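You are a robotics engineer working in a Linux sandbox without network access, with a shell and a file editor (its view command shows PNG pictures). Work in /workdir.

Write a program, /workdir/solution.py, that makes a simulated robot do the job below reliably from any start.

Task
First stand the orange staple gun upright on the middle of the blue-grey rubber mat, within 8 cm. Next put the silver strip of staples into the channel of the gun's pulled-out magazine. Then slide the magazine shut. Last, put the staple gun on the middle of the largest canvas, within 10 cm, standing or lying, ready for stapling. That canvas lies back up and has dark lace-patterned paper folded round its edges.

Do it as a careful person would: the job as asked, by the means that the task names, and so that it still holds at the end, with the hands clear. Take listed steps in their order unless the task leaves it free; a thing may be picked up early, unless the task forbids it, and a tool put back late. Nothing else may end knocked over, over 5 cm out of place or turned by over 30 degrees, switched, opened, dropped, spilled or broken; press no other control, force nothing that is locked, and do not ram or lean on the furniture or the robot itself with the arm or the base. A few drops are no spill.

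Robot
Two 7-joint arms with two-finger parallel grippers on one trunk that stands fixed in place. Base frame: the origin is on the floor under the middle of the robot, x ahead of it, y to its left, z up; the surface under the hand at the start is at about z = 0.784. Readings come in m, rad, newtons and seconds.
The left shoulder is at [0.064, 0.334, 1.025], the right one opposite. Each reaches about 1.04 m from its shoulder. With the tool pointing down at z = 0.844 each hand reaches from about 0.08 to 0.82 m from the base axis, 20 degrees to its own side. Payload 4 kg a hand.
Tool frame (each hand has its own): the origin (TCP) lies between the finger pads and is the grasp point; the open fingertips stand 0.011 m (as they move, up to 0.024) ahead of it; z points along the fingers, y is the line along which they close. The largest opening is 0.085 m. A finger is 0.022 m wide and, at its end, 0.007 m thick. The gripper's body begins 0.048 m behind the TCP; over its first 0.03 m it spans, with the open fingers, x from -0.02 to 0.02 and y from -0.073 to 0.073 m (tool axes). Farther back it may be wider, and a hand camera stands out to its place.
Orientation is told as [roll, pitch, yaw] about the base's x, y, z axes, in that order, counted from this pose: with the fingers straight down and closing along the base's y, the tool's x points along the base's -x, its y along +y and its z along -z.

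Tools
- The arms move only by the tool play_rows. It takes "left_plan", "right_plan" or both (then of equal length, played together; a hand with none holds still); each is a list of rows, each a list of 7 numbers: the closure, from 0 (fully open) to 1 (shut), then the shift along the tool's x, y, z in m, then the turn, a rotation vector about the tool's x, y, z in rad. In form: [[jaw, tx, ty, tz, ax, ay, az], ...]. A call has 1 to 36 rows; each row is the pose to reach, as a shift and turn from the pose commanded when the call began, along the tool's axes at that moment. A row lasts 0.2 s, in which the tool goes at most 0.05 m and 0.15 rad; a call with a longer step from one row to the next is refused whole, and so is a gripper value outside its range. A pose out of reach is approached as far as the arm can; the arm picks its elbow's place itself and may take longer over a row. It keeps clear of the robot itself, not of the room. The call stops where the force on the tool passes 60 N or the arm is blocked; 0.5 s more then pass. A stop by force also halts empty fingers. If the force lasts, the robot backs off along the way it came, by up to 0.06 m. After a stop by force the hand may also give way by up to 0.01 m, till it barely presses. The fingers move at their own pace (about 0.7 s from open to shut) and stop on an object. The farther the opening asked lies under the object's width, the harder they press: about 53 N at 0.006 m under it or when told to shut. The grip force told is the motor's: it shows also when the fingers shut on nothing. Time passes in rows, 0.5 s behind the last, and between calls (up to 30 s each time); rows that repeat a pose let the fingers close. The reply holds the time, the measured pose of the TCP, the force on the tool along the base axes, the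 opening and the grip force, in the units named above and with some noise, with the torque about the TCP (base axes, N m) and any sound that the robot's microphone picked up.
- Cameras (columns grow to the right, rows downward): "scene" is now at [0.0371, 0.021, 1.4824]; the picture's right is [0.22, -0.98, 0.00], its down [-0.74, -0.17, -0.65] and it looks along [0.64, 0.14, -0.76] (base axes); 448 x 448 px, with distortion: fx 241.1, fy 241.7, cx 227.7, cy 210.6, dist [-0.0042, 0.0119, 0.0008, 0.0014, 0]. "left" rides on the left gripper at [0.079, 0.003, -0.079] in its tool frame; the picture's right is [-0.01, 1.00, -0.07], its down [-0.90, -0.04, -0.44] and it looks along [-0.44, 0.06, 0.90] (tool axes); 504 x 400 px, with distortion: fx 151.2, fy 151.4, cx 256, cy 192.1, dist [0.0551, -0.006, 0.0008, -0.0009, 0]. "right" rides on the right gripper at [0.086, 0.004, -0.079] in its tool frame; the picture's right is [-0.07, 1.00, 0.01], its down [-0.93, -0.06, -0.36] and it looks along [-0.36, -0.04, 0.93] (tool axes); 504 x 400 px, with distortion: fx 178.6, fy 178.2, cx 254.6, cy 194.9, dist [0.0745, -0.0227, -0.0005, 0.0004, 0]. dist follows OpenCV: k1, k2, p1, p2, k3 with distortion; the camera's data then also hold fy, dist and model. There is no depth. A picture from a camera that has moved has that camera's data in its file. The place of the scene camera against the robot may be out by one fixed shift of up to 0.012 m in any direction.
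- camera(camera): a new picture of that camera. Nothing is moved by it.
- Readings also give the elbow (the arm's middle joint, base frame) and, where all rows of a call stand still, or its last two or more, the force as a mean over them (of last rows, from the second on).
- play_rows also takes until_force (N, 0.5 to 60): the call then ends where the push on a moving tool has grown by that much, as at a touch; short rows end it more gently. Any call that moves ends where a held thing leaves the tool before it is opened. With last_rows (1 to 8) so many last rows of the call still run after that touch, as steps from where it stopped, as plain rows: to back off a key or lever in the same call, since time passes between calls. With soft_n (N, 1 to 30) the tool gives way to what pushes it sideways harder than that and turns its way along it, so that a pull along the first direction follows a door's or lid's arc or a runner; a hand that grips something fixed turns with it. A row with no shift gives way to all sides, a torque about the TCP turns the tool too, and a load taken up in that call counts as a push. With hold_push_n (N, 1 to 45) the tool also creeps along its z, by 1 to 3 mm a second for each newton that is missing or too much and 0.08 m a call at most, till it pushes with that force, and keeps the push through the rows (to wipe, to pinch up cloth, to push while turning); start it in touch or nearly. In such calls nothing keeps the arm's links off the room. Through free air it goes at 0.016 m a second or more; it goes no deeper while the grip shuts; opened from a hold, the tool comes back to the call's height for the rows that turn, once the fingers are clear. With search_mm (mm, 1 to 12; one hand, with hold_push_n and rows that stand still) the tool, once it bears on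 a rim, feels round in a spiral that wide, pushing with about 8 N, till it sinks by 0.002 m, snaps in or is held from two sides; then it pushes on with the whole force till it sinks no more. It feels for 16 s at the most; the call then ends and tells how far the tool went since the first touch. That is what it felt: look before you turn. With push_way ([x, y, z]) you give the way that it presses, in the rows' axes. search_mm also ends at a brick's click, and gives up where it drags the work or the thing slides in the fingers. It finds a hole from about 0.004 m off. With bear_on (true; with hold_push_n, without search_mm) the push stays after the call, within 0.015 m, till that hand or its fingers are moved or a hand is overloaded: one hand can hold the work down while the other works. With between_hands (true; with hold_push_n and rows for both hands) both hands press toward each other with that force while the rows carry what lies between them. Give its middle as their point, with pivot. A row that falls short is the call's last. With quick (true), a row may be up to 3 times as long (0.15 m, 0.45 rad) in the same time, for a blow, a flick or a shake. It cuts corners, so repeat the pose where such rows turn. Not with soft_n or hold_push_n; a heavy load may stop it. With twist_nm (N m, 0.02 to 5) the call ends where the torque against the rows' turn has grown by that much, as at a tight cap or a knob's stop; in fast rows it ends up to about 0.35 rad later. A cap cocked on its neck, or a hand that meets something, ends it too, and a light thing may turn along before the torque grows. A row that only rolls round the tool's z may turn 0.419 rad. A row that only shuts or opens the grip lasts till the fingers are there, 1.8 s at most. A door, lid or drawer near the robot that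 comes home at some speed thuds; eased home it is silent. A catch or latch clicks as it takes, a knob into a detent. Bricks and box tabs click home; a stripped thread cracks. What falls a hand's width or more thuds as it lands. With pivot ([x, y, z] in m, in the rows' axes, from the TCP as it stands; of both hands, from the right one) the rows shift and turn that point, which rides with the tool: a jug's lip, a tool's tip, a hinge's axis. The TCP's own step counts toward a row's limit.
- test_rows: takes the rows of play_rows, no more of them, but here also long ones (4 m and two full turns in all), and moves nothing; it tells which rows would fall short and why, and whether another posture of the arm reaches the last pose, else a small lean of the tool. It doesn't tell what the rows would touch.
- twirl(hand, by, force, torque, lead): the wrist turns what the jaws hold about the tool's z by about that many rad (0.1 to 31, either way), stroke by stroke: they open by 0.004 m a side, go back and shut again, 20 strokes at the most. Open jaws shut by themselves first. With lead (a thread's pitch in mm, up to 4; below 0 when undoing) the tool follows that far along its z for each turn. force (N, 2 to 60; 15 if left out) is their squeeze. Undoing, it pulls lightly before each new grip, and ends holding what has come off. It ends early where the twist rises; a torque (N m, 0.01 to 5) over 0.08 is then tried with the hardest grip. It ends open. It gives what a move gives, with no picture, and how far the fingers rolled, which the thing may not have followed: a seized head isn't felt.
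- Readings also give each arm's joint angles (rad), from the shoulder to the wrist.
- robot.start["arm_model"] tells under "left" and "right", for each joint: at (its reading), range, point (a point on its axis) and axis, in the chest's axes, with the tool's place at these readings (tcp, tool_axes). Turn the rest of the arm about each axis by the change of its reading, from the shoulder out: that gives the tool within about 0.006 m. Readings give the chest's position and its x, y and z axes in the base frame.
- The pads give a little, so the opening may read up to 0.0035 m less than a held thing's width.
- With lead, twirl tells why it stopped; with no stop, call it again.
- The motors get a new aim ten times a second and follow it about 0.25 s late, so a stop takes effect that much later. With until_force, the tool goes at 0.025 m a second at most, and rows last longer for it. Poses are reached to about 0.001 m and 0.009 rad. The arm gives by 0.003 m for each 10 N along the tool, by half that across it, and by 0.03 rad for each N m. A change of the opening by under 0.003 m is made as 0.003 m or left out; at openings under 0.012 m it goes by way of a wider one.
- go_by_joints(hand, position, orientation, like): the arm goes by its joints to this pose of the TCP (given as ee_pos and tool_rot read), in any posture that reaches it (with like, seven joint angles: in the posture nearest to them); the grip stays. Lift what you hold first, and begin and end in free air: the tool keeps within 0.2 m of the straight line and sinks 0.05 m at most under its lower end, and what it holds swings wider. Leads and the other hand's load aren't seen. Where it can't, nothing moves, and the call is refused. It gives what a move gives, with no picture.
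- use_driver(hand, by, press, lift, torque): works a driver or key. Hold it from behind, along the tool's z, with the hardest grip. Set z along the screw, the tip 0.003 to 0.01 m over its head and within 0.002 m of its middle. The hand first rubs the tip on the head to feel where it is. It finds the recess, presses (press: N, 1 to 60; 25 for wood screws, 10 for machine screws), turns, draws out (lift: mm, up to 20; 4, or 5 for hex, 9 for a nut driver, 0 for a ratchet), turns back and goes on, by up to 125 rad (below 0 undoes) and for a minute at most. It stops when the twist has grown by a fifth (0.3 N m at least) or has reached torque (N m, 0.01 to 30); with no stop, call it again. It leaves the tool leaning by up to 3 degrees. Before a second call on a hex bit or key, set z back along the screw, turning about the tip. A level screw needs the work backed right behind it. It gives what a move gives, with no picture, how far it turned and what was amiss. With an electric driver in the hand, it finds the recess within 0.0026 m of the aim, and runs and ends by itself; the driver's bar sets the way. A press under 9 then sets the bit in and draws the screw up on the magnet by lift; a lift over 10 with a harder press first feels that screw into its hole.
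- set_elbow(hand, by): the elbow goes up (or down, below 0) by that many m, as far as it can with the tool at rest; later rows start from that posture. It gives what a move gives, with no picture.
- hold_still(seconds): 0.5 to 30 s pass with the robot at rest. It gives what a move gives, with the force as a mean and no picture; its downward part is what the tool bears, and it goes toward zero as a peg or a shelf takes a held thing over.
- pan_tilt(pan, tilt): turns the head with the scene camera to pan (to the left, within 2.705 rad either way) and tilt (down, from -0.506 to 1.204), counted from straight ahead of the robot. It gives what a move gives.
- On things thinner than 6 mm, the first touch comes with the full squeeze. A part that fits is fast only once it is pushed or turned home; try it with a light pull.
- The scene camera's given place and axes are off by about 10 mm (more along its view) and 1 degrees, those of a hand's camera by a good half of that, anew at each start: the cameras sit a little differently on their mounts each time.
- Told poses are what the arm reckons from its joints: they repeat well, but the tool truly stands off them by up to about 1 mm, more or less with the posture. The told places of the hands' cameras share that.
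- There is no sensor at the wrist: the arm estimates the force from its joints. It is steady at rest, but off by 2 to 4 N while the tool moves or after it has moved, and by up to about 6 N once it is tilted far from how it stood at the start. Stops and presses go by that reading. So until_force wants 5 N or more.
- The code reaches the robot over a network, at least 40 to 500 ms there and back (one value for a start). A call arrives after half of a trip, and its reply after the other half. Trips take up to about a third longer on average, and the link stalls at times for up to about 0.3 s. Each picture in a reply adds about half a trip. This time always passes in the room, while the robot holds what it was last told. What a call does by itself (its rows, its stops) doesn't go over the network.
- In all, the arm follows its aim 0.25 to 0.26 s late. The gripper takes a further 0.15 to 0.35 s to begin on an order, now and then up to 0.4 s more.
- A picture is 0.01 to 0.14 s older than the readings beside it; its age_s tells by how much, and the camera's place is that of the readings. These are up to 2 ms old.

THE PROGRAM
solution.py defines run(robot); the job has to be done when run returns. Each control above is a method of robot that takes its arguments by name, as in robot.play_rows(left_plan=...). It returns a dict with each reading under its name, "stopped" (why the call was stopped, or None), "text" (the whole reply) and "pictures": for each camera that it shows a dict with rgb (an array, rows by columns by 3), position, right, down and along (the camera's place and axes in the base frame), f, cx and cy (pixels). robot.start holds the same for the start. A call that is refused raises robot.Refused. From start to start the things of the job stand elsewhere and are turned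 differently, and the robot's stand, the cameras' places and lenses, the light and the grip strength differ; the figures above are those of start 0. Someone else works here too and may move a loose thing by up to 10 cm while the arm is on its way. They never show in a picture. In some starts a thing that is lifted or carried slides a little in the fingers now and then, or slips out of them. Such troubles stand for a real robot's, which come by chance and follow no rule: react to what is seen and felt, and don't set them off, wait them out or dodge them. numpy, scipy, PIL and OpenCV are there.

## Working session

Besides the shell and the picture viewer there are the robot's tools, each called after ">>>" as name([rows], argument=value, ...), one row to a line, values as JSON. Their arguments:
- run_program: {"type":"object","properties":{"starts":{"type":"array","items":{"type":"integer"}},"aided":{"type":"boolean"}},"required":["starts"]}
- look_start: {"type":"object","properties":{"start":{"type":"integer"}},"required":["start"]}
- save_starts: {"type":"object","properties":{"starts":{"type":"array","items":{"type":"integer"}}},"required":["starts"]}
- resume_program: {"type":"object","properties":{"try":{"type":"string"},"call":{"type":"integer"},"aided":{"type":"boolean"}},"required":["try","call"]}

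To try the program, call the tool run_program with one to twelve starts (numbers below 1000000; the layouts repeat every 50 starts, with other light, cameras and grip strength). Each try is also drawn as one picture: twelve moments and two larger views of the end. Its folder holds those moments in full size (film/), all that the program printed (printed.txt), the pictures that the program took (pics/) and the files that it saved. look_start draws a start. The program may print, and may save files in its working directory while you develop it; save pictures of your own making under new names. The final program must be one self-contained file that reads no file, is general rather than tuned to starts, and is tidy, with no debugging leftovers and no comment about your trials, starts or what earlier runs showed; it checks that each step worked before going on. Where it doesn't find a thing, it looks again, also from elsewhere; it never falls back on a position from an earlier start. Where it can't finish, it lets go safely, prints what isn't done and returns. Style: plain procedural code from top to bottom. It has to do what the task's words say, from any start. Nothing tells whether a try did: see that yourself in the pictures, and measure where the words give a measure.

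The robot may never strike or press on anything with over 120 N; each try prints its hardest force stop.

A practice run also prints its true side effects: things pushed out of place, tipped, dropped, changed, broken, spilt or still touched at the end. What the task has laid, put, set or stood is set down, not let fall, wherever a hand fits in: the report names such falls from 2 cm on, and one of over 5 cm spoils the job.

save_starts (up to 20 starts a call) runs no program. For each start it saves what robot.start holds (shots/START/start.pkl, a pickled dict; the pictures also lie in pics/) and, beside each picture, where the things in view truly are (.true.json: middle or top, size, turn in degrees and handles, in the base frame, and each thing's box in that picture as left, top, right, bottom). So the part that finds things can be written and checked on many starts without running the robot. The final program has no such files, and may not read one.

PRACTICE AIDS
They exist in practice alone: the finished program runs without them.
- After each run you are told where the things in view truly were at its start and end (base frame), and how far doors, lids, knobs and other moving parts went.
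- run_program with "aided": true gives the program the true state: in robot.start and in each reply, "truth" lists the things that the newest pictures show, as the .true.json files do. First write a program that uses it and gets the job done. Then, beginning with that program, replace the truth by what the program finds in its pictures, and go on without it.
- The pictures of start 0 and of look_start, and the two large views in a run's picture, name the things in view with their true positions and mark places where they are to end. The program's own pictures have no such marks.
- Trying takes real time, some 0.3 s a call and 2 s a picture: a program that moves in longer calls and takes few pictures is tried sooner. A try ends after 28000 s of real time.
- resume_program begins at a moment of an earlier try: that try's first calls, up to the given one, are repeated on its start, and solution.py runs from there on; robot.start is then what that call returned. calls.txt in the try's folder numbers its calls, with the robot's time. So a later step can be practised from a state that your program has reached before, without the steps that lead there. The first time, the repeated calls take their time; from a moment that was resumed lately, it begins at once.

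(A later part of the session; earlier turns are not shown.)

```bash
cd /workdir && cat p0.py p1.py
```

```text
"""Stands the staple gun on the mat, loads and shuts its magazine, and puts it on the largest canvas.

The right hand handles the gun; the left hand handles the strip and pushes the magazine.
"""
from itertools import product
from types import SimpleNamespace

import cv2
import numpy as np
from numpy.linalg import norm
from scipy.ndimage import gaussian_filter, map_coordinates
from scipy.optimize import least_squares
from scipy.spatial.transform import Rotation

X, Y, Z = np.eye(3)
DOWN = np.diag([-1.0, 1.0, -1.0])


# ---------------------------------------------------------------- geometry

def unit(v):
    return np.asarray(v, float) / norm(v)


def turn(vector):
    """Rotation matrix of a rotation vector."""
    return cv2.Rodrigues(np.asarray(vector, float))[0]


def turn_of(matrix):
    return Rotation.from_matrix(matrix).as_rotvec()


def heading(angle):
    return np.array([np.cos(angle), np.sin(angle), 0.0])


def azimuth(v):
    return np.arctan2(v[1], v[0])


def flat(v):
    return np.array([v[0], v[1], 0.0])


def axes(z, x):
    """Axes (as columns) with this z, and with x as near to the given one as it can be."""
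    z = unit(z)
    x = unit(x - z * (z @ x))
    return np.column_stack([x, np.cross(z, x), z])


def at(pose, local):
    """Where points lie that are given in a pose, which is (origin, axes)."""
    return pose[0] + np.asarray(local) @ pose[1].T


def within(pose, points):
    return (points - pose[0]) @ pose[1]


def compose(pose, local_pose):
    return at(pose, local_pose[0]), pose[1] @ local_pose[1]


def inverse(pose):
    return -pose[0] @ pose[1], pose[1].T


# ---------------------------------------------------------------- pictures

def corrected(view, error):
    """The view with its camera shifted and turned by error, in the camera's own axes."""
    return dict(view, pos=view["pos"] + error[:3] @ view["R"], R=turn(error[3:]) @ view["R"])


def project(view, points):
    """Pixels of points; those behind the camera or far aside land outside the picture."""
    q = (points - view["pos"]) @ view["R"].T
    x, y = (q[..., i] / np.maximum(q[..., 2], 1e-3) for i in (0, 1))
    k1, k2, p1, p2, k3 = view["dist"]
    r2 = np.minimum(x * x + y * y, view["rim"])
    gain = 1 + k1 * r2 + k2 * r2 ** 2 + k3 * r2 ** 3 + np.clip(2 * (p1 * y + p2 * x), -0.02, 0.02)
    return np.stack([x * gain + p2 * r2, y * gain + p1 * r2], -1) * view["f"] + view["c"]


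def rays(view, pixels):
    seen = (pixels - view["c"]) / view["f"]
    k1, k2, p1, p2, k3 = view["dist"]
    q = seen
    for _ in range(8):
        r2 = np.minimum((q * q).sum(-1, keepdims=True), view["rim"])
        gain = 1 + k1 * r2 + k2 * r2 ** 2 + k3 * r2 ** 3 + 2 * (q @ [[p2], [p1]])
        q = (seen - r2 * [p2, p1]) / gain
    return q @ view["R"][:2] + view["R"][2]


def on_level(view, pixels, height):
    d = rays(view, pixels)
    return view["pos"] + d * (height - view["pos"][2]) / np.minimum(d[..., 2:], -1e-3)


def make_view(picture):
    height, width = picture["rgb"].shape[:2]
    f = np.array([picture["f"], picture.get("fy", picture["f"])])
    return {"rgb": np.ascontiguousarray(picture["rgb"], np.uint8), "pos": np.array(picture["position"], float),
            "R": np.array([picture["right"], picture["down"], picture["along"]], float),
            "f": f, "c": np.array([picture["cx"], picture["cy"]]), "dist": picture.get("dist", [0] * 5),
            "rim": 0.27 * (height ** 2 + width ** 2) / f[0] ** 2, "free": np.ones((height, width), np.float32)}


def past_gripper(view, tcp, tool, opening):
    """Mask of the pixels of a hand's picture that its own gripper leaves free."""
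    height, width = view["free"].shape
    d = rays(view, np.stack(np.meshgrid(np.arange(0.5, width, 2), np.arange(0.5, height, 2)), -1)) @ tool
    eye = (view["pos"] - tcp) @ tool
    tip = 0.027 - 0.013 * (opening / 0.085) ** 2
    hidden = np.zeros(d.shape[:2], bool)
    for x, ahead in ((-0.013, tip), (0.0, tip), (0.014, tip), (0.022, tip - 0.04)):
        p = eye + d * (x - eye[0]) / np.minimum(d[..., :1], -1e-3)
        out = np.abs(p[..., 1]) - opening / 2
        hidden |= (out > -0.001) & (p[..., 2] < np.minimum(ahead, tip - 1.5 * (out - 0.012))) | (p[..., 2] < -0.045)
    return cv2.resize((~hidden).astype(np.float32), (width, height), interpolation=cv2.INTER_NEAREST)


def level_grid(centre, half, step, angle=0.0):
    """Points of a level square about centre; the columns run along angle."""
    a = np.arange(-round(half / step), round(half / step) + 1) * step
    return centre + a[None, :, None] * heading(angle) + a[:, None, None] * heading(angle + np.pi / 2)


def sample(view, image, points):
    """What an image of the view shows at a grid of points, and which of them it sees."""
    uv = project(view, points).astype(np.float32)
    seen = cv2.remap(view["free"], uv, None, cv2.INTER_LINEAR) > 0.99
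    return cv2.remap(image, uv, None, cv2.INTER_LINEAR, borderMode=cv2.BORDER_REPLICATE), seen


def blur(image, sigma):
    return cv2.GaussianBlur(image, (0, 0), sigma)


def shrink(mask, size):
    return cv2.erode(mask.astype(np.uint8), np.ones((size, size), np.uint8)) > 0


def log_colour(view):
    return np.log(view["rgb"].astype(np.float32) + 20)


# ---------------------------------------------------------------- camera calibration

def table_matches(views, height):
    """Pixel pairs of patches of the table top that two of the views both show."""
    centre = flat(np.mean([on_level(v, v["c"] - [0, 50], height) for v in views], 0)) + height * Z
    step, half, reach = 0.0015, 14, 20
    grid = level_grid(centre, 0.33, step)
    maps = []
    for view in views:
        grey, seen = sample(view, blur(log_colour(view).mean(-1), 0.6), grid)
        seen &= norm(grid - view["pos"], axis=-1) < 1.9 * (view["pos"][2] - height)
        maps.append((np.tanh((blur(grey, 1.0) - blur(grey, 3.5)) / 0.03), shrink(seen, 2 * half + 7)))
    places = range(half + reach, len(grid) - half - reach, 16)
    matches = []
    for i, (a, seen_a) in enumerate(maps):
        for j, (b, seen_b) in enumerate(maps[:i]):
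            pairs = []
            for r, c in [(r, c) for r in places for c in places if seen_a[r, c] and seen_b[r, c]]:
                n = half + reach
                score = cv2.matchTemplate(b[r - n:r + n + 1, c - n:c + n + 1],
                                          a[r - half:r + half + 1, c - half:c + half + 1], cv2.TM_CCOEFF_NORMED)
                _, best, _, (x, y) = cv2.minMaxLoc(score)
                if best < 0.5 or min(x, y) < 1 or max(x, y) >= 2 * reach:
                    continue
                peak = [k - reach + (s[2] - s[0]) / (4 * s[1] - 2 * s[0] - 2 * s[2] + 1e-9)
                        for k, s in ((x, score[y, x - 1:x + 2]), (y, score[y - 1:y + 2, x]))]
                if cv2.circle(score, (x, y), 4, 0, -1).max() < best - 0.1:
                    pairs.append([grid[r, c], grid[r, c] + step * flat(peak)])
            if pairs:
                pairs = np.array(pairs)
                matches.append((i, j, project(views[i], pairs[:, 0]), project(views[j], pairs[:, 1])))
    return matches


def calibrate(views, height):
    """How a hand's camera truly sits, the table's height, and how many patches agree on that."""
    def misfit(x):
        fixed = [corrected(v, x[:6]) for v in views]
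        return np.concatenate([(on_level(fixed[i], a, x[6]) - on_level(fixed[j], b, x[6]))[:, :2]
                               for i, j, a, b in matches])

    x = np.r_[np.zeros(6), height]
    for scales in ((0.01, 0.005, 0.003, 0.002, 0.001), (0.002, 0.001, 0.001, 0.0007)):
        matches = table_matches([corrected(v, x[:6]) for v in views], x[6])
        if not matches:
            return np.zeros(6), height, 0
        for scale in scales:
            weight = 1 / (1 + (misfit(x) ** 2).sum(1, keepdims=True) / scale ** 2) / scale
            x = least_squares(lambda x: np.r_[(misfit(x) * weight).ravel(), x[:3] / 0.005, x[3:6] / 0.008],
                              x, x_scale=0.01, max_nfev=4).x
    return x[:6], x[6], int((norm(misfit(x), axis=1) < 0.001).sum())


# ---------------------------------------------------------------- finding the gun
# A gun pose is (origin, frame): the middle of its sole, and as columns the directions
# to its rear, to its side and to its top. Outlines are (rearward, upward, half thickness).

BODY = np.array([(-65, 17, 13), (93, 17, 13), (94, 36, 13), (86, 51, 13), (70, 68, 11.5), (50, 82, 10), (25, 97, 8),
                 (0, 108.5, 7), (-23, 115, 7), (-59, 117, 10), (-72, 116, 11), (-86, 109, 11), (-94, 59, 13.5),
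                 (-73, 54.5, 13.5)]) / 1000
HOLE = np.array([(-52, 58, 13), (-40, 47, 13), (53, 46.5, 13), (50, 54, 9), (41, 61, 10), (19, 74, 11), (-2, 83, 10),
                 (-15, 87, 9), (-40, 88, 10), (-48, 83, 13)]) / 1000
LEVER = np.array([(-57, 117, 10), (-34, 135, 10), (8, 146, 10), (63, 151, 10), (97, 146, 10), (92, 131, 10),
                  (60, 134, 10), (10, 128, 10), (-25, 115, 10)]) / 1000
NOSE = np.array([(-92, 2, 12), (-62, 2, 12), (-72, 53, 12), (-94, 57, 12)]) / 1000
HEAD = BODY[-5:]
GUN_MIDDLE = np.array([0.0, 0.0, 0.0595])


def faces(outline):
    return np.array([outline[:, [0, 2, 1]] * [1, side, 1] for side in (1, -1)])


def prism(view, pose, outlines):
    """Mask of a slab of the gun whose faces have these outlines."""
    mask = np.zeros(view["free"].shape, np.uint8)
    rings = [np.round(np.clip(project(view, at(pose, faces(o))), -3000, 3000) * 8).astype(np.int32) for o in outlines]
    for side in (0, 1):
        cv2.fillPoly(mask, [ring[side] for ring in rings], 1, shift=3)
    for a, b in rings:
        for quad in np.stack([a, np.roll(a, 1, 0), np.roll(b, 1, 0), b], 1):
            cv2.fillPoly(mask, [quad], 1, shift=3)
    return mask > 0


def signed_distance(mask):
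    inside, outside = (cv2.distanceTransform(m.astype(np.uint8), cv2.DIST_L2, 5) for m in (mask, ~mask))
    return np.clip(np.where(mask, 0.5 - inside, outside - 0.5), -300, 300)


def read(image, pixels):
    return map_coordinates(image, [pixels[..., 1], pixels[..., 0]], order=1, mode="nearest")


def mark_orange(view):
    """Adds the orange patches of the picture to the view."""
    rgb = blur(view["rgb"].astype(np.float32), 0.7)
    red, green = rgb[..., 0] + 10, rgb[..., 1] + 10
    cast = np.clip(np.median(red / green), 0.8, 1.2)
    excess = red - np.minimum(green * cast, 265)
    share = excess / red
    near, about = (cv2.dilate(excess, np.ones((n, n))) for n in (5, 41))
    mask = (share > 0.14) & (excess > 0.4 * about) | (red > 230) & (red - green > 30) & (excess > 20)
    mask = mask & (excess > 0.45 * near) | (share > 0.5) & (excess > 30) & (excess > 0.25 * about)
    _, labels = cv2.connectedComponents(mask.astype(np.uint8), connectivity=4)
    strong = np.bincount(labels.ravel(), ((share > 0.36) & (excess > 45) & mask).ravel())
    view["patches"] = labels * (strong > 3 + 0.03 * np.bincount(labels.ravel()))[labels]
    view["orange"] = view["patches"] > 0
    view["to_orange"] = blur(signed_distance(view["orange"]), 0.8)
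    view["clear"] = (view["free"] > 0) & ((rgb[..., 0] < 240) | view["orange"])


def gun_shape(view, pose):
    """Where the gun would show orange."""
    shape = prism(view, pose, [BODY, HOLE])
    eye = within(pose, view["pos"])
    if eye[2] > 0.12:
        shape &= ~prism(view, pose, [LEVER])
    if eye[0] < -0.095:
        shape = shape & ~prism(view, pose, [NOSE]) | prism(view, pose, [HEAD])
    return shape


def gun_match(view, pose):
    """Overlap, 0 to 1, of the gun in this pose with the orange patches that it touches."""
    shape, clear = gun_shape(view, pose), view["clear"]
    touched = np.bincount(view["patches"][shape], minlength=view["patches"].max() + 1) > 0
    orange = touched[view["patches"]] & view["orange"]
    return np.count_nonzero(shape & orange & clear) / (np.count_nonzero((shape | orange) & clear) + 20)


def fit_gun(view, guess, leeway, pivot=GUN_MIDDLE):
    """Fits the gun's silhouette. leeway: how far it may shift along, and turn about, its own axes."""
    rings = [ring for outline in (BODY, HOLE) for ring in faces(outline)]
    rim = np.concatenate([np.linspace(a, b, int(norm(a - b) / 0.004) + 1, endpoint=False)
                          for ring in rings for a, b in zip(ring, np.roll(ring, 1, 0))]
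                         + [faces(BODY)[0] * [1, k, 1] for k in np.linspace(-0.7, 0.7, 7)])
    inner = np.pad(shrink(view["clear"], 5)[3:-3, 3:-3], 3).astype(np.float32)

    def pose(x):
        frame = guess[1] @ turn(x[3:])
        return at(guess, pivot + x[:3]) - frame @ pivot, frame

    def misfit(change):
        gaps = read(view["to_orange"], project(view, at(pose(x + change), rim[used])))
        return np.r_[weight * gaps, (x + change) / leeway]

    x = np.zeros(6)
    for scale in (30, 15, 8, 4, 2, 1.5, 1.5):
        cover = cv2.blur(gun_shape(view, pose(x)).astype(np.float32), (3, 3))
        pixels = project(view, at(pose(x), rim))
        used = (np.abs(read(cover, pixels) - 0.55) < 0.38) & (read(inner, pixels) > 0.9)
        if used.sum() < 10:
            break
        weight = 0.5 / np.sqrt(scale) / np.hypot(1, (read(view["to_orange"], pixels[used]) / scale) ** 2)
        x = x + least_squares(misfit, np.zeros(6), x_scale=[0.01] * 3 + [0.1] * 3, max_nfev=6).x
    return pose(x), gun_match(view, pose(x))


def stands(pose):
    return pose[1][2, 2] > 0.9


def fit_resting_gun(view, guess):
    standing, lying = [0.05, 0.05, 0.002, 0.01, 0.01, 0.3], [0.05, 0.004, 0.05, 0.05, 0.5, 0.04]
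    return fit_gun(view, guess, standing if stands(guess) else lying)


def orange_patches(view, least):
    """The pixels of the largest orange patches, the largest first."""
    sizes = np.bincount(view["patches"].ravel())
    return [np.argwhere(view["patches"] == label)[::3, ::-1]
            for label in 1 + np.argsort(-sizes[1:])[:3] if sizes[label] >= least]


def search_gun(view, table):
    """The gun as it lies or stands in a picture from above, and how well that matches."""
    guesses = []
    for pixels in orange_patches(view, 60):
        area = np.maximum(-rays(view, pixels)[:, 2], 0.3) ** -3.0
        for side in (1, -1, 0):
            if side:
                middle = np.average(on_level(view, pixels, table + 0.016), 0, area)
            else:
                middle = on_level(view, pixels.mean(0), table + 0.063)
            for angle in np.radians(np.arange(0, 360, 20)):
                frame = axes(side * np.cross(heading(angle), Z) if side else Z, heading(angle))
                pose = middle - frame @ [-0.01, 0, 0.058], frame
                guesses.append((gun_match(view, pose), side, pose))
    guesses.sort(key=lambda g: -g[0])
    fits = [fit_resting_gun(view, g[2]) for side in (1, -1, 0) for g in [g for g in guesses if g[1] == side][:3]]
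    return max(fits, key=lambda fit: fit[1], default=(None, 0.0))
```

```bash
cd /workdir && cat p2.py dbg.py ed.py sm.sh lg.sh
```

```text
# ---------------------------------------------------------------- finding the mat, the canvas and the strip
# Edges are (half length, half width, 1 or -1 as the colour gets warmer or cooler outward).

MAT = SimpleNamespace(name="mat", height=0.006, edges=[(0.155, 0.075, 1)], blue=1.0, least=0.5)
CANVAS = SimpleNamespace(name="canvas", height=0.014, edges=[(0.113, 0.113, 1), (0.147, 0.147, -1)],
                         blue=1.3, least=0.4)
WALL_TOP = 0.011


def slopes(image):
    return [cv2.Sobel(image, -1, dx, 1 - dx, scale=1 / 8) for dx in (1, 0)]


def line_kernel(size, step, start, end):
    """Filter that averages along a line whose ends are given from the kernel's middle."""
    kernel = np.zeros((size, size), np.uint8)
    a, b = (tuple(int(round(16 * (k / step + size // 2))) for k in p[:2]) for p in (start, end))
    cv2.line(kernel, a, b, 255, 1, cv2.LINE_AA, 4)
    return kernel.astype(np.float32) / kernel.sum()


def sides(half_length, half_width, angle):
    """(outward normal, start, end) of a rectangle's sides about its middle, the long ones first."""
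    a, b = heading(angle), heading(angle + np.pi / 2)
    return [(s * n, s * n * out - along, s * n * out + along)
            for n, out, along in ((b, half_width, a * half_length), (a, half_length, b * half_width)) for s in (1, -1)]


def correlate(image, kernel):
    return cv2.filter2D(image.astype(np.float32), -1, kernel.astype(np.float32), borderType=cv2.BORDER_CONSTANT)


def find_rectangle(views, thing, centre, reach):
    """The likeliest place of the mat or the canvas within reach of centre, as (middle, angle, score)."""
    step = 0.004
    radius = max(np.hypot(a, b) for a, b, _ in thing.edges) + 3 * step
    grid = level_grid(centre, reach + radius, step)
    total, count = 0.0, 0.0
    for view in views:
        colour = blur(log_colour(view), 1.0)
        warmth, seen = sample(view, colour[..., 0] - thing.blue * colour[..., 2], grid)
        seen = shrink(seen & (sample(view, view["to_orange"], grid)[0] > 0), 5)
        slope = np.array(slopes(blur(warmth, 1.2)))
        total = total + seen * slope / np.hypot(norm(slope, axis=0), 0.015)
        count = count + seen
    field = total / np.maximum(count, 1)
    allowed = (norm(grid - centre, axis=-1) < reach).astype(np.uint8)
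    best = (centre, 0.0, -1.0)
    for angle in np.radians(np.arange(0, 180, 2)):
        lines = [(sign * n, norm(p - q), line_kernel(2 * int(radius / step) + 1, step, p, q))
                 for a, b, sign in thing.edges for n, p, q in sides(a, b, angle)]
        score = sum(correlate(field[k], sum(n[k] * length * line for n, length, line in lines)) for k in (0, 1))
        _, top, _, (col, row) = cv2.minMaxLoc(score / sum(line[1] for line in lines), allowed)
        best = max(best, (grid[row, col], angle, top), key=lambda found: found[2])
    return best


def sharp_edges(views, grid):
    """Strength (xx, xy, yy), from 0 to 1, of the sharp edges on a level grid, and where no view sees it."""
    step = norm(grid[0, 1] - grid[0, 0])
    total, weights = 0.0, 0.0
    for view in views:
        grey, seen = sample(view, log_colour(view).mean(-1), grid)
        seen = shrink(seen, 5)
        gx, gy = slopes((blur(grey, 0.0007 / step) - 0.9 * blur(grey, 0.0025 / step)) * 0.001 / step)
        size = np.hypot(gx, gy)
        floor = max(0.008, 5 * np.median(size[seen])) if seen.any() else 1.0
        weight = seen * (0.25 / norm(grid - view["pos"], axis=-1)) ** 3
        total = total + weight * np.array([gx * gx, gx * gy, gy * gy]) / (size ** 2 + floor ** 2)
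        weights = weights + weight
    return total / (weights + 0.05), weights == 0


def strip_scores(edges, unseen, step, angle):
    """How much each place looks like a speckled bar of the strip's size that lies by itself at this angle."""
    a, b = heading(angle), heading(angle + np.pi / 2)
    across, lengthwise = (np.tensordot([n[0] ** 2, 2 * n[0] * n[1], n[1] ** 2], edges, 1) for n in (b, a))

    def mean_on(image, *lines):
        kernels = [line_kernel(2 * int(0.055 / step) + 1, 1000 * step, u0 * a + w0 * b, u1 * a + w1 * b)
                   for u0, w0, u1, w1 in lines]
        return correlate(image, np.mean(kernels, 0))

    flanks = mean_on(across, (-30, 5.6, 30, 5.6), (-30, -5.6, 30, -5.6))
    ends = np.minimum(*(mean_on(lengthwise, (u, -5.6, u, 5.6)) for u in (-30, 30)))
    speckle = mean_on(lengthwise, *((-27, w, 27, w) for w in (-3, 0, 3)))
    streak = mean_on(across, (-27, 0, 27, 0))
    beyond = np.max([mean_on(across + 0.4 * unseen, (u, w, u + 16, w)) for u in (-52, 36) for w in (-5.6, 5.6)], 0)
    beside = mean_on(across + lengthwise, (-30, 18, 30, 18), (-30, -18, 30, -18))
    return 1.45 * flanks + 0.6 * ends + 1.5 * speckle - 0.9 * streak - 1.2 * beyond - 1.5 * beside


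def find_strips(views, centre, half, count=1):
    """The likeliest places of the strip about centre, each as (middle of its top, angle, score)."""
    step = 0.0012 if half > 0.1 else 0.0008
    angles = np.radians(np.arange(0, 180, 4 if half > 0.1 else 2))
    grid = level_grid(centre, half + 0.055, step)
    edges, unseen = sharp_edges(views, grid)
    scores = np.array([strip_scores(edges, unseen, step, angle) for angle in angles])
    best = scores.max(0)
    best[np.abs(grid - centre).max(-1) > half] = -1
    found = []
    for _ in range(count):
        _, top, _, (col, row) = cv2.minMaxLoc(best)
        found.append((grid[row, col], angles[scores[:, row, col].argmax()], top))
        cv2.circle(best, (col, row), int(0.035 / step), -1, -1)
    return found


def along_channel(view, gun, start, end, height, across):
    """Brightness on a level band of the standing gun: the rows run across it, the columns are 1 mm apart."""
    u, w = np.meshgrid(np.arange(start, end, 0.001), across)
    return sample(view, log_colour(view).mean(-1), at(gun, np.stack([u, w, 0 * u + height], -1)))


def centre_on_channel(view, gun, reach, swing):
    """The gun's pose, shifted and swung so that the bright wall tops and the dark cap line up, and a score."""
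    step = 0.0001
    across = np.arange(-300, 301) * step
    shifts = np.arange(-reach, reach, step)
    best = (gun, -9.0)
    for angle in np.arange(-swing, swing + 1e-4, 0.004):
        frame = axes(Z, turn(angle * Z) @ gun[1][:, 0])
        pose = at(gun, [0.17, 0, 0]) - 0.17 * frame[:, 0], frame
        grey, seen = along_channel(view, pose, 0.112, 0.186, WALL_TOP, across)
        ridge = gaussian_filter(grey, (4, 1.5)) - gaussian_filter(grey, (15, 1.5))
        walls = (np.tanh(ridge / 0.12) * seen).sum(1) / (seen.sum(1) + 8)
        grey, seen = along_channel(view, pose, 0.193, 0.202, 0.02, across)
        cap = (np.tanh(gaussian_filter(grey, (5, 1), (1, 0)) / 0.02) * seen).mean(1)
        score = sum(np.interp(shifts + side * 0.0078, across, walls)
                    + 0.5 * side * np.interp(shifts + side * 0.0117, across, cap) for side in (1, -1))
        if score.max() > best[1]:
            best = (pose[0] + shifts[score.argmax()] * frame[:, 1], frame), score.max()
    return best


def speckle_in_channel(view, gun):
    """How speckled the channel's middle is from wall to wall: staples are, its bare floor is not."""
    grey, _ = along_channel(view, gun, 0.118, 0.184, WALL_TOP, np.arange(-0.004, 0.0041, 0.0005))
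    fine = gaussian_filter(grey, (1, 0.5)) - gaussian_filter(grey, (1, 2.5))
    return min(np.median(np.abs(half)) for half in np.array_split(fine, 2))


def find_clutter(views, centre):
    """Points about centre where the views show something that is unlike the table top."""
    grid = level_grid(centre, 0.3, 0.005)
    votes, count = 0, 0
    for view in views:
        colour, seen = sample(view, blur(log_colour(view), 1.5), grid)
        if seen.any():
            change = colour - np.median(colour[seen], 0)
            votes = votes + (seen & ((change.mean(-1) < -0.6) | (np.ptp(change, axis=-1) > 0.6)))
            count = count + seen
    return grid[shrink(votes > 0.6 * count, 2)]


import pickle, time, traceback
np.set_printoptions(precision=4, suppress=True, linewidth=220)
def _f(x):
    if isinstance(x, dict): return 'view%s' % x.get('n', '') if 'rgb' in x else 'dict'
    if isinstance(x, (tuple, list)): return '(' + ' '.join(_f(y) for y in x) + ')'
    if isinstance(x, np.ndarray):
        if x.shape == (3, 3): return 'rpy' + str(np.round(Rotation.from_matrix(x).as_euler('xyz', degrees=True), 1))
        return str(x) if x.size < 9 else 'arr%d' % len(x)
    if isinstance(x, float): return '%.4f' % x
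    return str(x)
class Spy:
    def __init__(s, robot): s.r = robot; s.start = robot.start; s.Refused = robot.Refused; s.n = 0; s.last = robot.start; s.stack = []
    def __getattr__(s, name):
        def call(**kw):
            if 'HOOK' in globals(): HOOK(s, name, kw)
            try: r = getattr(s.r, name)(**kw)
            except s.Refused as e: print('REFUSED', name, {k: v for k, v in kw.items() if 'plan' not in k}, e); raise
            s.n += 1
            if name == 'camera':
                d = dict(s.last); d.update(r); d['error'] = dict(s.rig.error); d['table'] = s.rig.table
                pickle.dump(d, open('s%03d_%s.pkl' % (s.n, s.stack[-1] if s.stack else ''), 'wb'))
                if 'truth' in r:
                    t = r['truth']; T = {x['name']: x for x in (t.get('things', t) if isinstance(t, dict) else t)}
                    o = ''
                    if all(k in T for k in ('staple gun', 'staple magazine', 'staple gun lever')):
                        U = unit(T['staple magazine']['axis']); V = unit(np.cross(U, T['staple gun lever']['axis']))
                        o += _f((np.array(T['staple gun']['centre']) - 0.0595 * V, np.column_stack([U, np.cross(V, U), V])))
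                    for k in ('strip of staples', 'silicone iron rest', 'large canvas'):
                        if k in T: o += ' %s %s %s/%s' % (k[:5], T[k]['centre'], T[k]['yaw'], T[k].get('tilt'))
                    print('   %d pic %s TRUE %s' % (s.n, kw['camera'], o))
                return r
            s.last = r
            h = kw.get('hand') or ('left' if 'left_plan' in kw else 'right' if 'right_plan' in kw else None)
            if h and name != 'test_rows':
                print('   %d %s %s t%.0f %s F%s o%.4f/%.0f q%s el%.2f %s %s %s' % (s.n, name[:6], h[0].upper(), r['time_s'], r[h + '_ee_pos'], r[h + '_ft_force'], r[h + '_opening'], r[h + '_finger_force'], np.round(r[h + '_joint angles'], 2), r[h + '_elbow'][2], kw.get('until_force', ''), (r['stopped'] or '')[:70], [x for x in r['text'].split('\n') if 'heard' in x] or ''))
            return r
        return call
def _wrap(name):
    g = globals(); f = g[name]
    def w(*a, **k):
        if a and isinstance(a[0], SimpleNamespace): SPY.rig = a[0]
        SPY.stack.append(name); t = time.process_time()
        try: r = f(*a, **k)
        finally: SPY.stack.pop()
        print('>', '/'.join(SPY.stack[-1:] + [name]), _f(r), '%.1fs' % (time.process_time() - t)); return r
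    g[name] = w
for _n in '''survey calibrate search_gun fit_resting_gun find_rectangle find_strips centre_on_channel speckle_in_channel find_gun find_flat_thing follow place_on_mat place_on_canvas
 come_up_to_gun check_grip leave_gun look_into_channel hover_over_strip find_strip take_strip seat_strip shut_magazine put_gun_on_canvas let_go do_job'''.split(): _wrap(_n)
_fit = fit_gun
def fit_gun(*a, **k):
    r = _fit(*a, **k)
    if SPY.stack[-1] != 'fit_resting_gun': print('> fit', SPY.stack[-1], _f(r), 'guess', _f(a[1]))
    return r
_frg = fit_resting_gun
def fit_resting_gun(view, guess):
    if SPY.stack[-1] != 'search_gun': return _frg(view, guess)
    import io, contextlib
    with contextlib.redirect_stdout(io.StringIO()): return _frg(view, guess)
_run = run
def run(robot):
    global SPY
    SPY = Spy(robot); pickle.dump(robot.start, open('start.pkl', 'wb'))
    try: _run(SPY)
    except Exception: print(traceback.format_exc())
    print('END t', SPY.last['time_s'], 'calls', SPY.n)
    print(' ' * 2600)
import re
def sub(file, old, new):
    s = open(file).read()
    assert s.count(old) == 1, (file, s.count(old), old[:60])
    open(file, 'w').write(s.replace(old, new))
def func(file, name, new):
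    s = open(file).read()
    m = re.search(r'^def %s\([^\n]*\n(?:(?:[ \t][^\n]*)?\n)*' % name, s, re.M)
    assert m, name
    t = s[:m.start()] + (new.strip('\n') + '\n\n\n' if new else '') + s[m.end():]
    open(file, 'w').write(t.rstrip('\n') + '\n')
#!/bin/bash
# summary of runs
for d in $(ls -d /workdir/runs/$1_* | sort -t t -k3 -n); do echo "== $(basename $d)"; grep -E "^(Setback|While|Not done|END|Traceback|REFUSED|[A-Za-z]*Error)" $d/printed.txt | cut -c1-220; done
#!/bin/bash
# lg.sh run from to : compact log between call numbers
awk -v a=$2 -v b=$3 '/^   [0-9]+ /{n=$1} n>=a && n<=b' /workdir/runs/$1/printed.txt | sed 's/ silic.*large/ large/; s/strip \[[^]]*\] [^ ]*//; s/play_r //; s/stopped in row/row/; s/ (right hand)//; s/ (left hand)//' | grep -v -E "^> .* (None|view|True|False) [0-9.]*s$" | cut -c1-${4:-190}
```

```bash
cd /workdir && ./lg.sh 020_start5 150 230 230; ls runs | tail -30
```

```text
   151 pic right TRUE ([ 0.393  -0.068   0.7945] rpy[ 0.   0.  91.1])  large [0.982, 0.049, 0.798] 93.0/0
> find_flat_thing/find_rectangle ([0.974  0.052  0.8035] 0.0349 0.6956) 0.6s
   152 R t276 [0.7867, 0.0036, 1.0206] F[1.2, 1.4, -0.2] o0.0853/0 q[ 0.44  0.84 -0.11  0.83  0.27  0.89 -0.33] el1.30   
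   154 pic right TRUE ([ 0.393  -0.068   0.7945] rpy[ 0.   0.  91.1])  large [0.982, 0.049, 0.798] 93.0/0
> find_flat_thing/find_rectangle ([0.978  0.052  0.8035] 0.0349 0.9082) 0.6s
> put_gun_on_canvas/find_flat_thing ([0.978  0.052  0.8035] 0.0349) 1.3s
   155 R t282 [0.1998, -0.1921, 1.0607] F[0.2, 0.1, -1.1] o0.0853/0 q[-0.06 -0.52 -0.16  2.21 -0.42  1.31  1.22] el1.39   
   157 pic right TRUE ([ 0.393  -0.068   0.7945] rpy[ 0.   0.  91.1])  large [0.982, 0.049, 0.798] 93.0/0
> find_gun/search_gun (([ 0.3947 -0.0675  0.7948] rpy[-0.6 -0.5 91.2]) 0.9000) 0.4s
> follow/find_rectangle ([0.974  0.044  0.8035] 0.0000 0.0000) 0.3s
> follow/find_rectangle ([ 0.958  -0.076   0.8035] 0.0000 0.0000) 0.4s
> put_gun_on_canvas/follow ([0.978  0.052  0.8035] 0.0349) 0.7s
> put_gun_on_canvas/place_on_canvas ([0.9731 0.0499 0.7895] rpy[ 0.   0.  32.9]) 0.0s
   158 L t288 [0.682, 0.3274, 1.0359] F[2.7, -0.4, 1.3] o0.0853/0 q[-0.35  0.88  0.13  0.94 -1.02  1.66  1.94] el1.29   
   159 go_by_ R t292 [0.5003, -0.3601, 1.0501] F[-1.1, 0.4, 0.1] o0.0853/0 q[-0.79  0.63 -1.3   1.43  0.6   1.53  1.1 ] el1.37   
   160 go_by_ R t296 [0.3975, -0.2472, 0.953] F[0.2, 1.2, -2.7] o0.0853/0 q[-1.27  1.65 -1.76  1.99  0.59  1.04  1.08] el1.00   
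   161 R t297 [0.3964, -0.2006, 0.8849] F[0.2, 1.5, -0.9] o0.0684/0 q[-1.21  1.75 -1.6   2.07  0.76  0.87  1.06] el0.96   
   163 pic right TRUE ([ 0.393  -0.068   0.7945] rpy[ 0.   0.  91.1])  large [0.982, 0.049, 0.798] 93.0/0
> come_up_to_gun/fit_resting_gun (([ 0.3953 -0.069   0.7964] rpy[-0.5 -0.2 89.8]) 0.9590) 0.0s
   164 R t302 [0.3949, -0.1376, 0.8613] F[0.1, 2.0, -0.4] o0.0684/0 q[-1.07  1.74 -1.49  2.14  0.88  0.64  0.97] el0.96 10  
   165 R t304 [0.3944, -0.1378, 0.8614] F[-1.7, 1.2, -0.5] o0.0277/19 q[-1.07  1.74 -1.49  2.14  0.88  0.64  0.97] el0.96   
   166 R t305 [0.3954, -0.1495, 0.8974] F[0.6, 2.5, -7.6] o0.0277/19 q[-1.16  1.89 -1.57  2.12  0.78  0.71  1.08] el0.90   
   168 pic left TRUE ([ 0.3966 -0.0778  0.8325] rpy[-0.6  1.7 90. ])  large [0.982, 0.049, 0.798] 93.0/0
> fit check_grip (([ 0.3956 -0.0776  0.8352] rpy[-0.7 -0.1 89.7]) 0.9044) guess ([ 0.396  -0.0699  0.8472] rpy[ -0.5 -11.4  90. ])
   169 set_el R t309 [0.3953, -0.1481, 0.8977] F[0.1, 2.6, -6.7] o0.0277/19 q[-1.12  1.59 -1.28  2.12  0.13  0.53  1.74] el1.02   
   170 R t310 [0.3956, -0.1413, 0.9215] F[0.9, 2.4, -7.4] o0.0277/20 q[-1.11  1.55 -1.32  2.14  0.09  0.52  1.7 ] el1.04   
   172 pic left TRUE ([ 0.3954 -0.0698  0.8565] rpy[ 0.6  1.7 90. ])  large [0.982, 0.049, 0.798] 93.0/0
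> fit check_grip (([ 0.3944 -0.0697  0.8586] rpy[ 0.2 -0.3 89.5]) 0.8807) guess ([ 0.3953 -0.0694  0.8593] rpy[ 0.1 -0.4 89.7])
   173 R t314 [0.5751, -0.0944, 0.9223] F[0.6, 3.5, -6.5] o0.0277/20 q[-0.86  1.57 -1.37  1.93  0.05  0.14  1.61] el1.03   
   175 pic left TRUE ([ 0.5986 -0.0281  0.8566] rpy[ 0.6  2.3 70.7])  large [0.982, 0.049, 0.798] 93.0/0
> fit check_grip (([ 0.601  -0.0259  0.8568] rpy[ 0.2 -1.4 70.3]) 0.7660) guess ([ 0.5972 -0.0272  0.8591] rpy[ 0.2  0.2 70.1])
   176 R t318 [0.7508, -0.0412, 0.9227] F[0.2, 2.6, -5.8] o0.0277/20 q[-0.53  1.57 -1.39  1.65  0.01 -0.25  1.53] el1.03   
   178 pic left TRUE ([ 0.7704 -0.018   0.8427] rpy[ 0.1 30.5 49.7])  large [1.007, 0.051, 0.798] 92.0/0
> fit check_grip (([ 0.7728 -0.0206  0.8408] rpy[-0.3 28.4 49.6]) 0.7570) guess ([0.8    0.0141 0.858 ] rpy[-0.2 -1.8 49.7])
   179 R t320 [0.7785, -0.007, 0.9822] F[0.2, 2.5, -6.3] o0.0277/19 q[-0.43  1.42 -1.36  1.52 -0.13 -0.2   1.5 ] el1.10   
   181 pic left TRUE ([0.7972 0.016  0.9008] rpy[ 0.5 30.7 50.2])  large [1.009, 0.053, 0.798] 91.0/0
> fit check_grip (([0.7984 0.013  0.9013] rpy[ 0.2 30.5 50.4]) 0.8514) guess ([0.7999 0.0136 0.8996] rpy[ 0.1 28.9 50.3])
   182 set_el R t325 [0.7788, -0.007, 0.9819] F[0.9, 4.0, -6.1] o0.0277/20 q[-0.44  1.58 -1.59  1.52 -0.79 -0.29  2.35] el1.03   
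   183 R t327 [0.9473, 0.0363, 0.9817] F[2.4, 3.3, -6.5] o0.0277/20 q[-0.04  1.61 -1.68  0.88 -0.66 -0.35  2.31] el1.01   
   185 pic left TRUE ([0.9726 0.0524 0.9018] rpy[-0.  30.7 33.1])  large [1.009, 0.053, 0.798] 91.0/0
> fit check_grip (([0.9724 0.0532 0.9021] rpy[ 0.5 30.2 33.6]) 0.8837) guess ([0.9725 0.0502 0.9023] rpy[-0.1 30.2 32.9])
   186 R t330 [0.9391, 0.028, 0.9276] F[2.3, 1.4, -8.2] o0.0277/20 q[-0.04  1.89 -1.98  0.95 -0.13 -0.3   2.21] el0.90   
   188 pic left TRUE ([0.9738 0.05   0.8582] rpy[-0.8 22.9 32.1])  large [1.009, 0.053, 0.798] 91.0/0
> fit check_grip (([0.9736 0.051  0.8593] rpy[ 0.1 22.4 33.1]) 0.8939) guess ([0.9739 0.0498 0.8587] rpy[-0.1 22.7 32.8])
   189 R t335 [0.9392, 0.0279, 0.8957] F[2.8, 2.9, -3.9] o0.0277/20 q[-0.02  1.96 -2.04  0.91 -0.   -0.24  2.18] el0.87 7 row 16: the force on the tool changed by as mu 
   190 R t338 [0.9491, 0.0134, 0.8996] F[-5.1, 25.9, -24.4] o0.0277/20 q[ 0.    2.   -2.15  0.86  0.26 -0.17  2.19] el0.85 7 row 13: the arm was blocked (upper arm on some 
   191 R t341 [0.9724, -0.0333, 0.9696] F[3.2, 3.6, -3.7] o0.0493/0 q[ 0.01  2.   -2.33  0.85  0.62 -0.13  2.21] el0.85  row 1: the arm was blocked (upper arm on somet 
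   192 R t342 [0.9538, -0.0322, 0.9816] F[2.8, 3.9, -0.8] o0.0580/0 q[-0.04  2.   -2.24  0.95  0.58 -0.18  2.2 ] el0.85  row 3: the arm was blocked (upper arm on somet ['heard: thud']
   194 pic right TRUE ([ 1.0433 -0.0554  0.823 ] rpy[-95.8   2.9  29.4])  large [1.023, 0.078, 0.8] 93.0/1
> leave_gun/fit_resting_gun (([ 0.9584 -0.0273  0.8524] rpy[-10.8  17.   24.8]) 0.7393) 0.0s
   195 go_by_ L t348 [0.3295, 0.5199, 1.02] F[-0.7, -0.3, 1.7] o0.0853/0 q[-0.06  0.09  0.61  1.87 -0.05  1.2   0.69] el1.44   
   196 R t349 [0.9537, -0.0318, 0.9994] F[2.5, 3.1, -2.6] o0.0580/0 q[-0.06  1.96 -2.18  0.97  0.52 -0.22  2.19] el0.87   
   197 go_by_ R t355 [0.4998, -0.3601, 1.0501] F[-0.1, 2.3, -1.3] o0.0580/0 q[-0.79  0.62 -1.29  1.43  0.59  1.52  1.1 ] el1.37   
   198 go_by_ R t359 [0.4197, -0.34, 1.0199] F[1.1, 0.7, -1.0] o0.0580/0 q[-0.03  0.16  0.    1.77 -0.    1.21  0.03] el1.44   
   199 R t362 [0.7531, -0.1905, 1.0204] F[-1.5, 1.6, -1.1] o0.0850/0 q[-0.17  0.89 -0.38  0.77 -0.28  1.28  1.24] el1.29   
   201 pic right TRUE ([ 1.0433 -0.0554  0.823 ] rpy[-95.8   2.9  29.4])  large [1.023, 0.078, 0.8] 93.0/1
> find_gun/search_gun (([ 1.0474 -0.0518  0.8141] rpy[-94.3   0.2  27.2]) 0.9150) 0.3s
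> follow/find_rectangle ([0.986  0.056  0.8035] 1.3265 0.0973) 0.3s
> follow/find_rectangle ([1.022  0.084  0.8035] 0.1047 0.4321) 0.3s
> put_gun_on_canvas/follow ([1.022  0.084  0.8035] 0.1047) 0.6s
> put_gun_on_canvas/place_on_canvas ([0.9168 0.0381 0.7895] rpy[  0.    0.  -51.4]) 0.0s
   202 R t367 [0.8255, -0.1258, 0.975] F[0.6, 1.1, -0.6] o0.0446/0 q[ 0.13  1.24 -0.16  0.03 -0.17  1.57  0.69] el1.16   
Setback while putting the gun on the canvas: the right hand fell short
   203 R t368 [0.8234, -0.1259, 0.9868] F[-1.0, 0.7, 0.3] o0.0446/0 q[ 0.13  1.23 -0.16  0.02 -0.17  1.58  0.68] el1.17   
   204 go_by_ R t373 [0.4199, -0.3396, 1.0206] F[-0.5, 0.3, -1.4] o0.0446/0 q[-0.02  0.16  0.02  1.78 -0.    1.21  0.04] el1.44   
   205 R t376 [0.6244, -0.0563, 1.0547] F[0.8, 1.9, -1.2] o0.0850/0 q[ 0.48  0.39 -0.08  1.52  0.31  0.67 -0.46] el1.41   
   207 pic right TRUE   large [1.023, 0.078, 0.8] 93.0/1
> find_flat_thing/find_rectangle ([1.022  0.084  0.8035] 0.0349 0.4275) 0.5s
   208 R t380 [0.8126, 0.0357, 1.0202] F[1.0, 1.6, 0.6] o0.0850/0 q[ 0.48  0.98 -0.09  0.55  0.25  1.03 -0.3 ] el1.26   
   210 pic right TRUE ([ 1.0433 -0.0554  0.823 ] rpy[-95.8   2.9  29.4])  large [1.023, 0.078, 0.8] 93.0/1
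> find_flat_thing/find_rectangle ([1.026  0.084  0.8035] 0.0698 0.6957) 0.5s
> put_gun_on_canvas/find_flat_thing ([1.026  0.084  0.8035] 0.0698) 1.1s
   211 R t384 [0.8056, 0.002, 1.0193] F[0.8, 3.4, 0.2] o0.0850/0 q[ 0.54  0.95  0.04  0.61  0.3   1.05 -0.59] el1.27   
   213 pic right TRUE ([ 1.0433 -0.0554  0.823 ] rpy[-95.8   2.9  29.4])  large [1.023, 0.078, 0.8] 93.0/1
> find_gun/search_gun (([ 1.0449 -0.0561  0.8176] rpy[-92.5   0.7  29. ]) 0.9157) 0.4s
> follow/find_rectangle ([1.026  0.084  0.8035] 0.0698 0.6912) 0.3s
> follow/find_rectangle ([1.026  0.084  0.8035] 0.0698 0.6912) 0.3s
> put_gun_on_canvas/follow ([1.026  0.084  0.8035] 0.0698) 0.6s
> put_gun_on_canvas/place_on_canvas ([0.9182 0.0372 0.7895] rpy[  0.    0.  -56.5]) 0.0s
   214 R t388 [0.8284, 0.0051, 1.0025] F[-0.3, -0.3, -0.1] o0.0446/0 q[ 0.5   1.22  0.    0.04  0.26  1.4  -0.48] el1.17   
Setback while putting the gun on the canvas: the right hand fell short
   215 go_by_ R t393 [0.4202, -0.3401, 1.0199] F[-0.8, 0.2, -0.6] o0.0446/0 q[-0.02  0.16  0.02  1.78 -0.    1.21  0.04] el1.44   
   216 R t396 [0.6258, -0.0564, 1.0558] F[0.5, 2.2, -1.3] o0.0850/0 q[ 0.47  0.39 -0.08  1.52  0.3   0.67 -0.46] el1.41   
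   218 pic right TRUE ([ 1.0433 -0.0554  0.823 ] rpy[-95.8   2.9  29.4])  large [1.023, 0.078, 0.8] 93.0/1
> find_flat_thing/find_rectangle ([1.022  0.084  0.8035] 0.0349 0.4324) 0.5s
   219 R t401 [0.8117, 0.0346, 1.0212] F[1.5, 1.1, -1.7] o0.0850/0 q[ 0.48  0.97 -0.09  0.57  0.25  1.01 -0.31] el1.26   
   221 pic right TRUE ([ 1.0433 -0.0554  0.823 ] rpy[-95.8   2.9  29.4])  large [1.023, 0.078, 0.8] 93.0/1
> find_flat_thing/find_rectangle ([1.026  0.084  0.8035] 0.0698 0.6918) 0.5s
> put_gun_on_canvas/find_flat_thing ([1.026  0.084  0.8035] 0.0698) 1.1s
   222 R t405 [0.8059, -0.0028, 1.0192] F[1.0, 1.4, 0.8] o0.0850/0 q[ 0.53  0.94  0.04  0.62  0.3   1.05 -0.59] el1.27   
   224 pic right TRUE ([ 1.0433 -0.0554  0.823 ] rpy[-95.8   2.9  29.4])  large [1.023, 0.078, 0.8] 93.0/1
> find_gun/search_gun (([ 1.0446 -0.0559  0.8174] rpy[-91.9   0.4  29.1]) 0.9214) 0.4s
> follow/find_rectangle ([1.026  0.084  0.8035] 0.0349 0.6935) 0.2s
> follow/find_rectangle ([1.026  0.084  0.8035] 0.0349 0.6935) 0.3s
> put_gun_on_canvas/follow ([1.026  0.084  0.8035] 0.0698) 0.6s
> put_gun_on_canvas/place_on_canvas ([0.9182 0.0372 0.7895] rpy[  0.    0.  -56.5]) 0.0s
   225 R t409 [0.8299, 0.0002, 1.0011] F[0.4, 1.0, -0.9] o0.0446/0 q[ 0.49  1.23  0.    0.02  0.25  1.41 -0.47] el1.17   
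Setback while putting the gun on the canvas: the right hand fell short
   226 go_by_ R t414 [0.4201, -0.3396, 1.0199] F[0.5, 0.3, -0.7] o0.0446/0 q[-0.01  0.16  0.02  1.78 -0.    1.21  0.03] el1.44   
   227 R t417 [0.6253, -0.0574, 1.0558] F[0.8, 1.6, -1.4] o0.0850/0 q[ 0.47  0.39 -0.08  1.52  0.3   0.66 -0.45] el1.41   
   229 pic right TRUE   large [1.023, 0.078, 0.8] 93.0/1
> find_flat_thing/find_rectangle ([1.022  0.084  0.8035] 0.0698 0.4288) 0.5s
   230 R t421 [0.812, 0.0348, 1.0208] F[0.6, 1.6, -1.3] o0.0850/0 q[ 0.48  0.98 -0.09  0.55  0.25  1.03 -0.31] el1.26   
011_start14
011_start15
011_start16
011_start17
011_start18
011_start19
011_start20
011_start21
011_start22
012_start0
012_start2
013_start2
014_start2
015_start2
016_start0
016_start10
016_start3
016_start5
017_start14
017_start19
017_start3
017_start5
018_start14
019_start14
020_start14
020_start15
020_start22
020_start29
020_start33
020_start5
```

```bash
cd /workdir && ls runs/020_start14; cat runs/020_start14/*.txt | head -0; grep -n -i "strip" runs/020_start14/printed.txt | grep TRUE | sed 's/.*pic \([a-z]*\) TRUE.*strip/\1 strip/' | cut -c1-80 | uniq -c
```

```text
calls.txt
film
film.png
pics
printed.txt
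s005_survey.pkl
s008_survey.pkl
s011_survey.pkl
s014_survey.pkl
s017_survey.pkl
s020_survey.pkl
s025_survey.pkl
s028_survey.pkl
s031_survey.pkl
s034_survey.pkl
s037_survey.pkl
s042_find_gun.pkl
s045_come_up_to_gun.pkl
s050_check_grip.pkl
s053_check_grip.pkl
s056_check_grip.pkl
s059_check_grip.pkl
s066_leave_gun.pkl
s074_find_gun.pkl
s079_look_into_channel.pkl
s082_look_into_channel.pkl
s087_hover_over_strip.pkl
s090_hover_over_strip.pkl
s112_find_gun.pkl
s117_look_into_channel.pkl
s120_look_into_channel.pkl
s125_hover_over_strip.pkl
s129_find_strip.pkl
s132_find_strip.pkl
s135_find_strip.pkl
s138_find_strip.pkl
s141_find_strip.pkl
s144_find_strip.pkl
s148_hover_over_strip.pkl
s151_hover_over_strip.pkl
s162_seat_strip.pkl
s172_look_into_channel.pkl
s175_look_into_channel.pkl
s180_come_up_to_gun.pkl
s196_find_flat_thing.pkl
s199_find_flat_thing.pkl
s202_find_gun.pkl
s208_come_up_to_gun.pkl
s211_come_up_to_gun.pkl
s216_check_grip.pkl
s220_check_grip.pkl
s223_check_grip.pkl
s226_check_grip.pkl
s229_check_grip.pkl
s232_check_grip.pkl
s235_check_grip.pkl
s238_check_grip.pkl
s241_check_grip.pkl
s247_leave_gun.pkl
s254_find_gun.pkl
solution.py
start.pkl
      6 left strip [0.475, 0.16, 0.789] -26.0/0 silic [0.349, -0.02, 0.788] -177.0/0 lar
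     13 right strip [0.475, 0.16, 0.789] -26.0/0 silic [0.349, -0.02, 0.788] -177.0/0 la
      4 left strip [0.475, 0.16, 0.789] -26.0/0 silic [0.349, -0.02, 0.788] -177.0/0 lar
      1 right strip [0.46, 0.192, 0.789] -179.0/180 silic [0.349, -0.02, 0.788] -177.0/0
     11 left strip [0.46, 0.192, 0.789] -179.0/180 silic [0.349, -0.02, 0.788] -177.0/0 
      1 left strip [0.391, 0.104, 0.828] 180.0/180 silic [0.349, -0.02, 0.788] -177.0/0 
      2 left strip [0.39, 0.104, 0.798] 180.0/180 silic [0.349, -0.02, 0.788] -177.0/0 l
      1 right strip [0.39, 0.104, 0.798] 180.0/180 silic [0.349, -0.02, 0.788] -177.0/0 
      5 right strip [0.39, 0.006, 0.798] -180.0/180 silic [0.349, -0.02, 0.788] -177.0/0
      1 left strip [0.397, -0.006, 0.838] 179.0/178 silic [0.349, -0.02, 0.788] -177.0/0
      1 left strip [0.394, 0.002, 0.86] 179.0/177 silic [0.349, -0.02, 0.788] -177.0/0 l
      1 left strip [0.585, -0.004, 0.858] 159.0/177 silic [0.349, -0.02, 0.788] -177.0/0
      1 left strip [0.584, -0.013, 0.851] 158.0/178 silic [0.349, -0.02, 0.788] -177.0/0
      1 left strip [0.579, -0.026, 0.85] 158.0/178 silic [0.349, -0.02, 0.788] -177.0/0 
      1 left strip [0.76, -0.037, 0.85] 137.0/178 silic [0.349, -0.02, 0.788] -177.0/0 l
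      1 left strip [0.774, -0.021, 0.856] 137.0/178 silic [0.349, -0.02, 0.788] -177.0/0
      1 left strip [0.937, -0.033, 0.859] 119.0/178 large [0.903, -0.057, 0.793] 84.0/0
      1 left strip [0.939, -0.035, 0.82] 119.0/179 large [0.903, -0.057, 0.793] 84.0/0
      2 right strip [0.94, -0.035, 0.793] 118.0/180 large [0.903, -0.057, 0.793] 84.0/0
```

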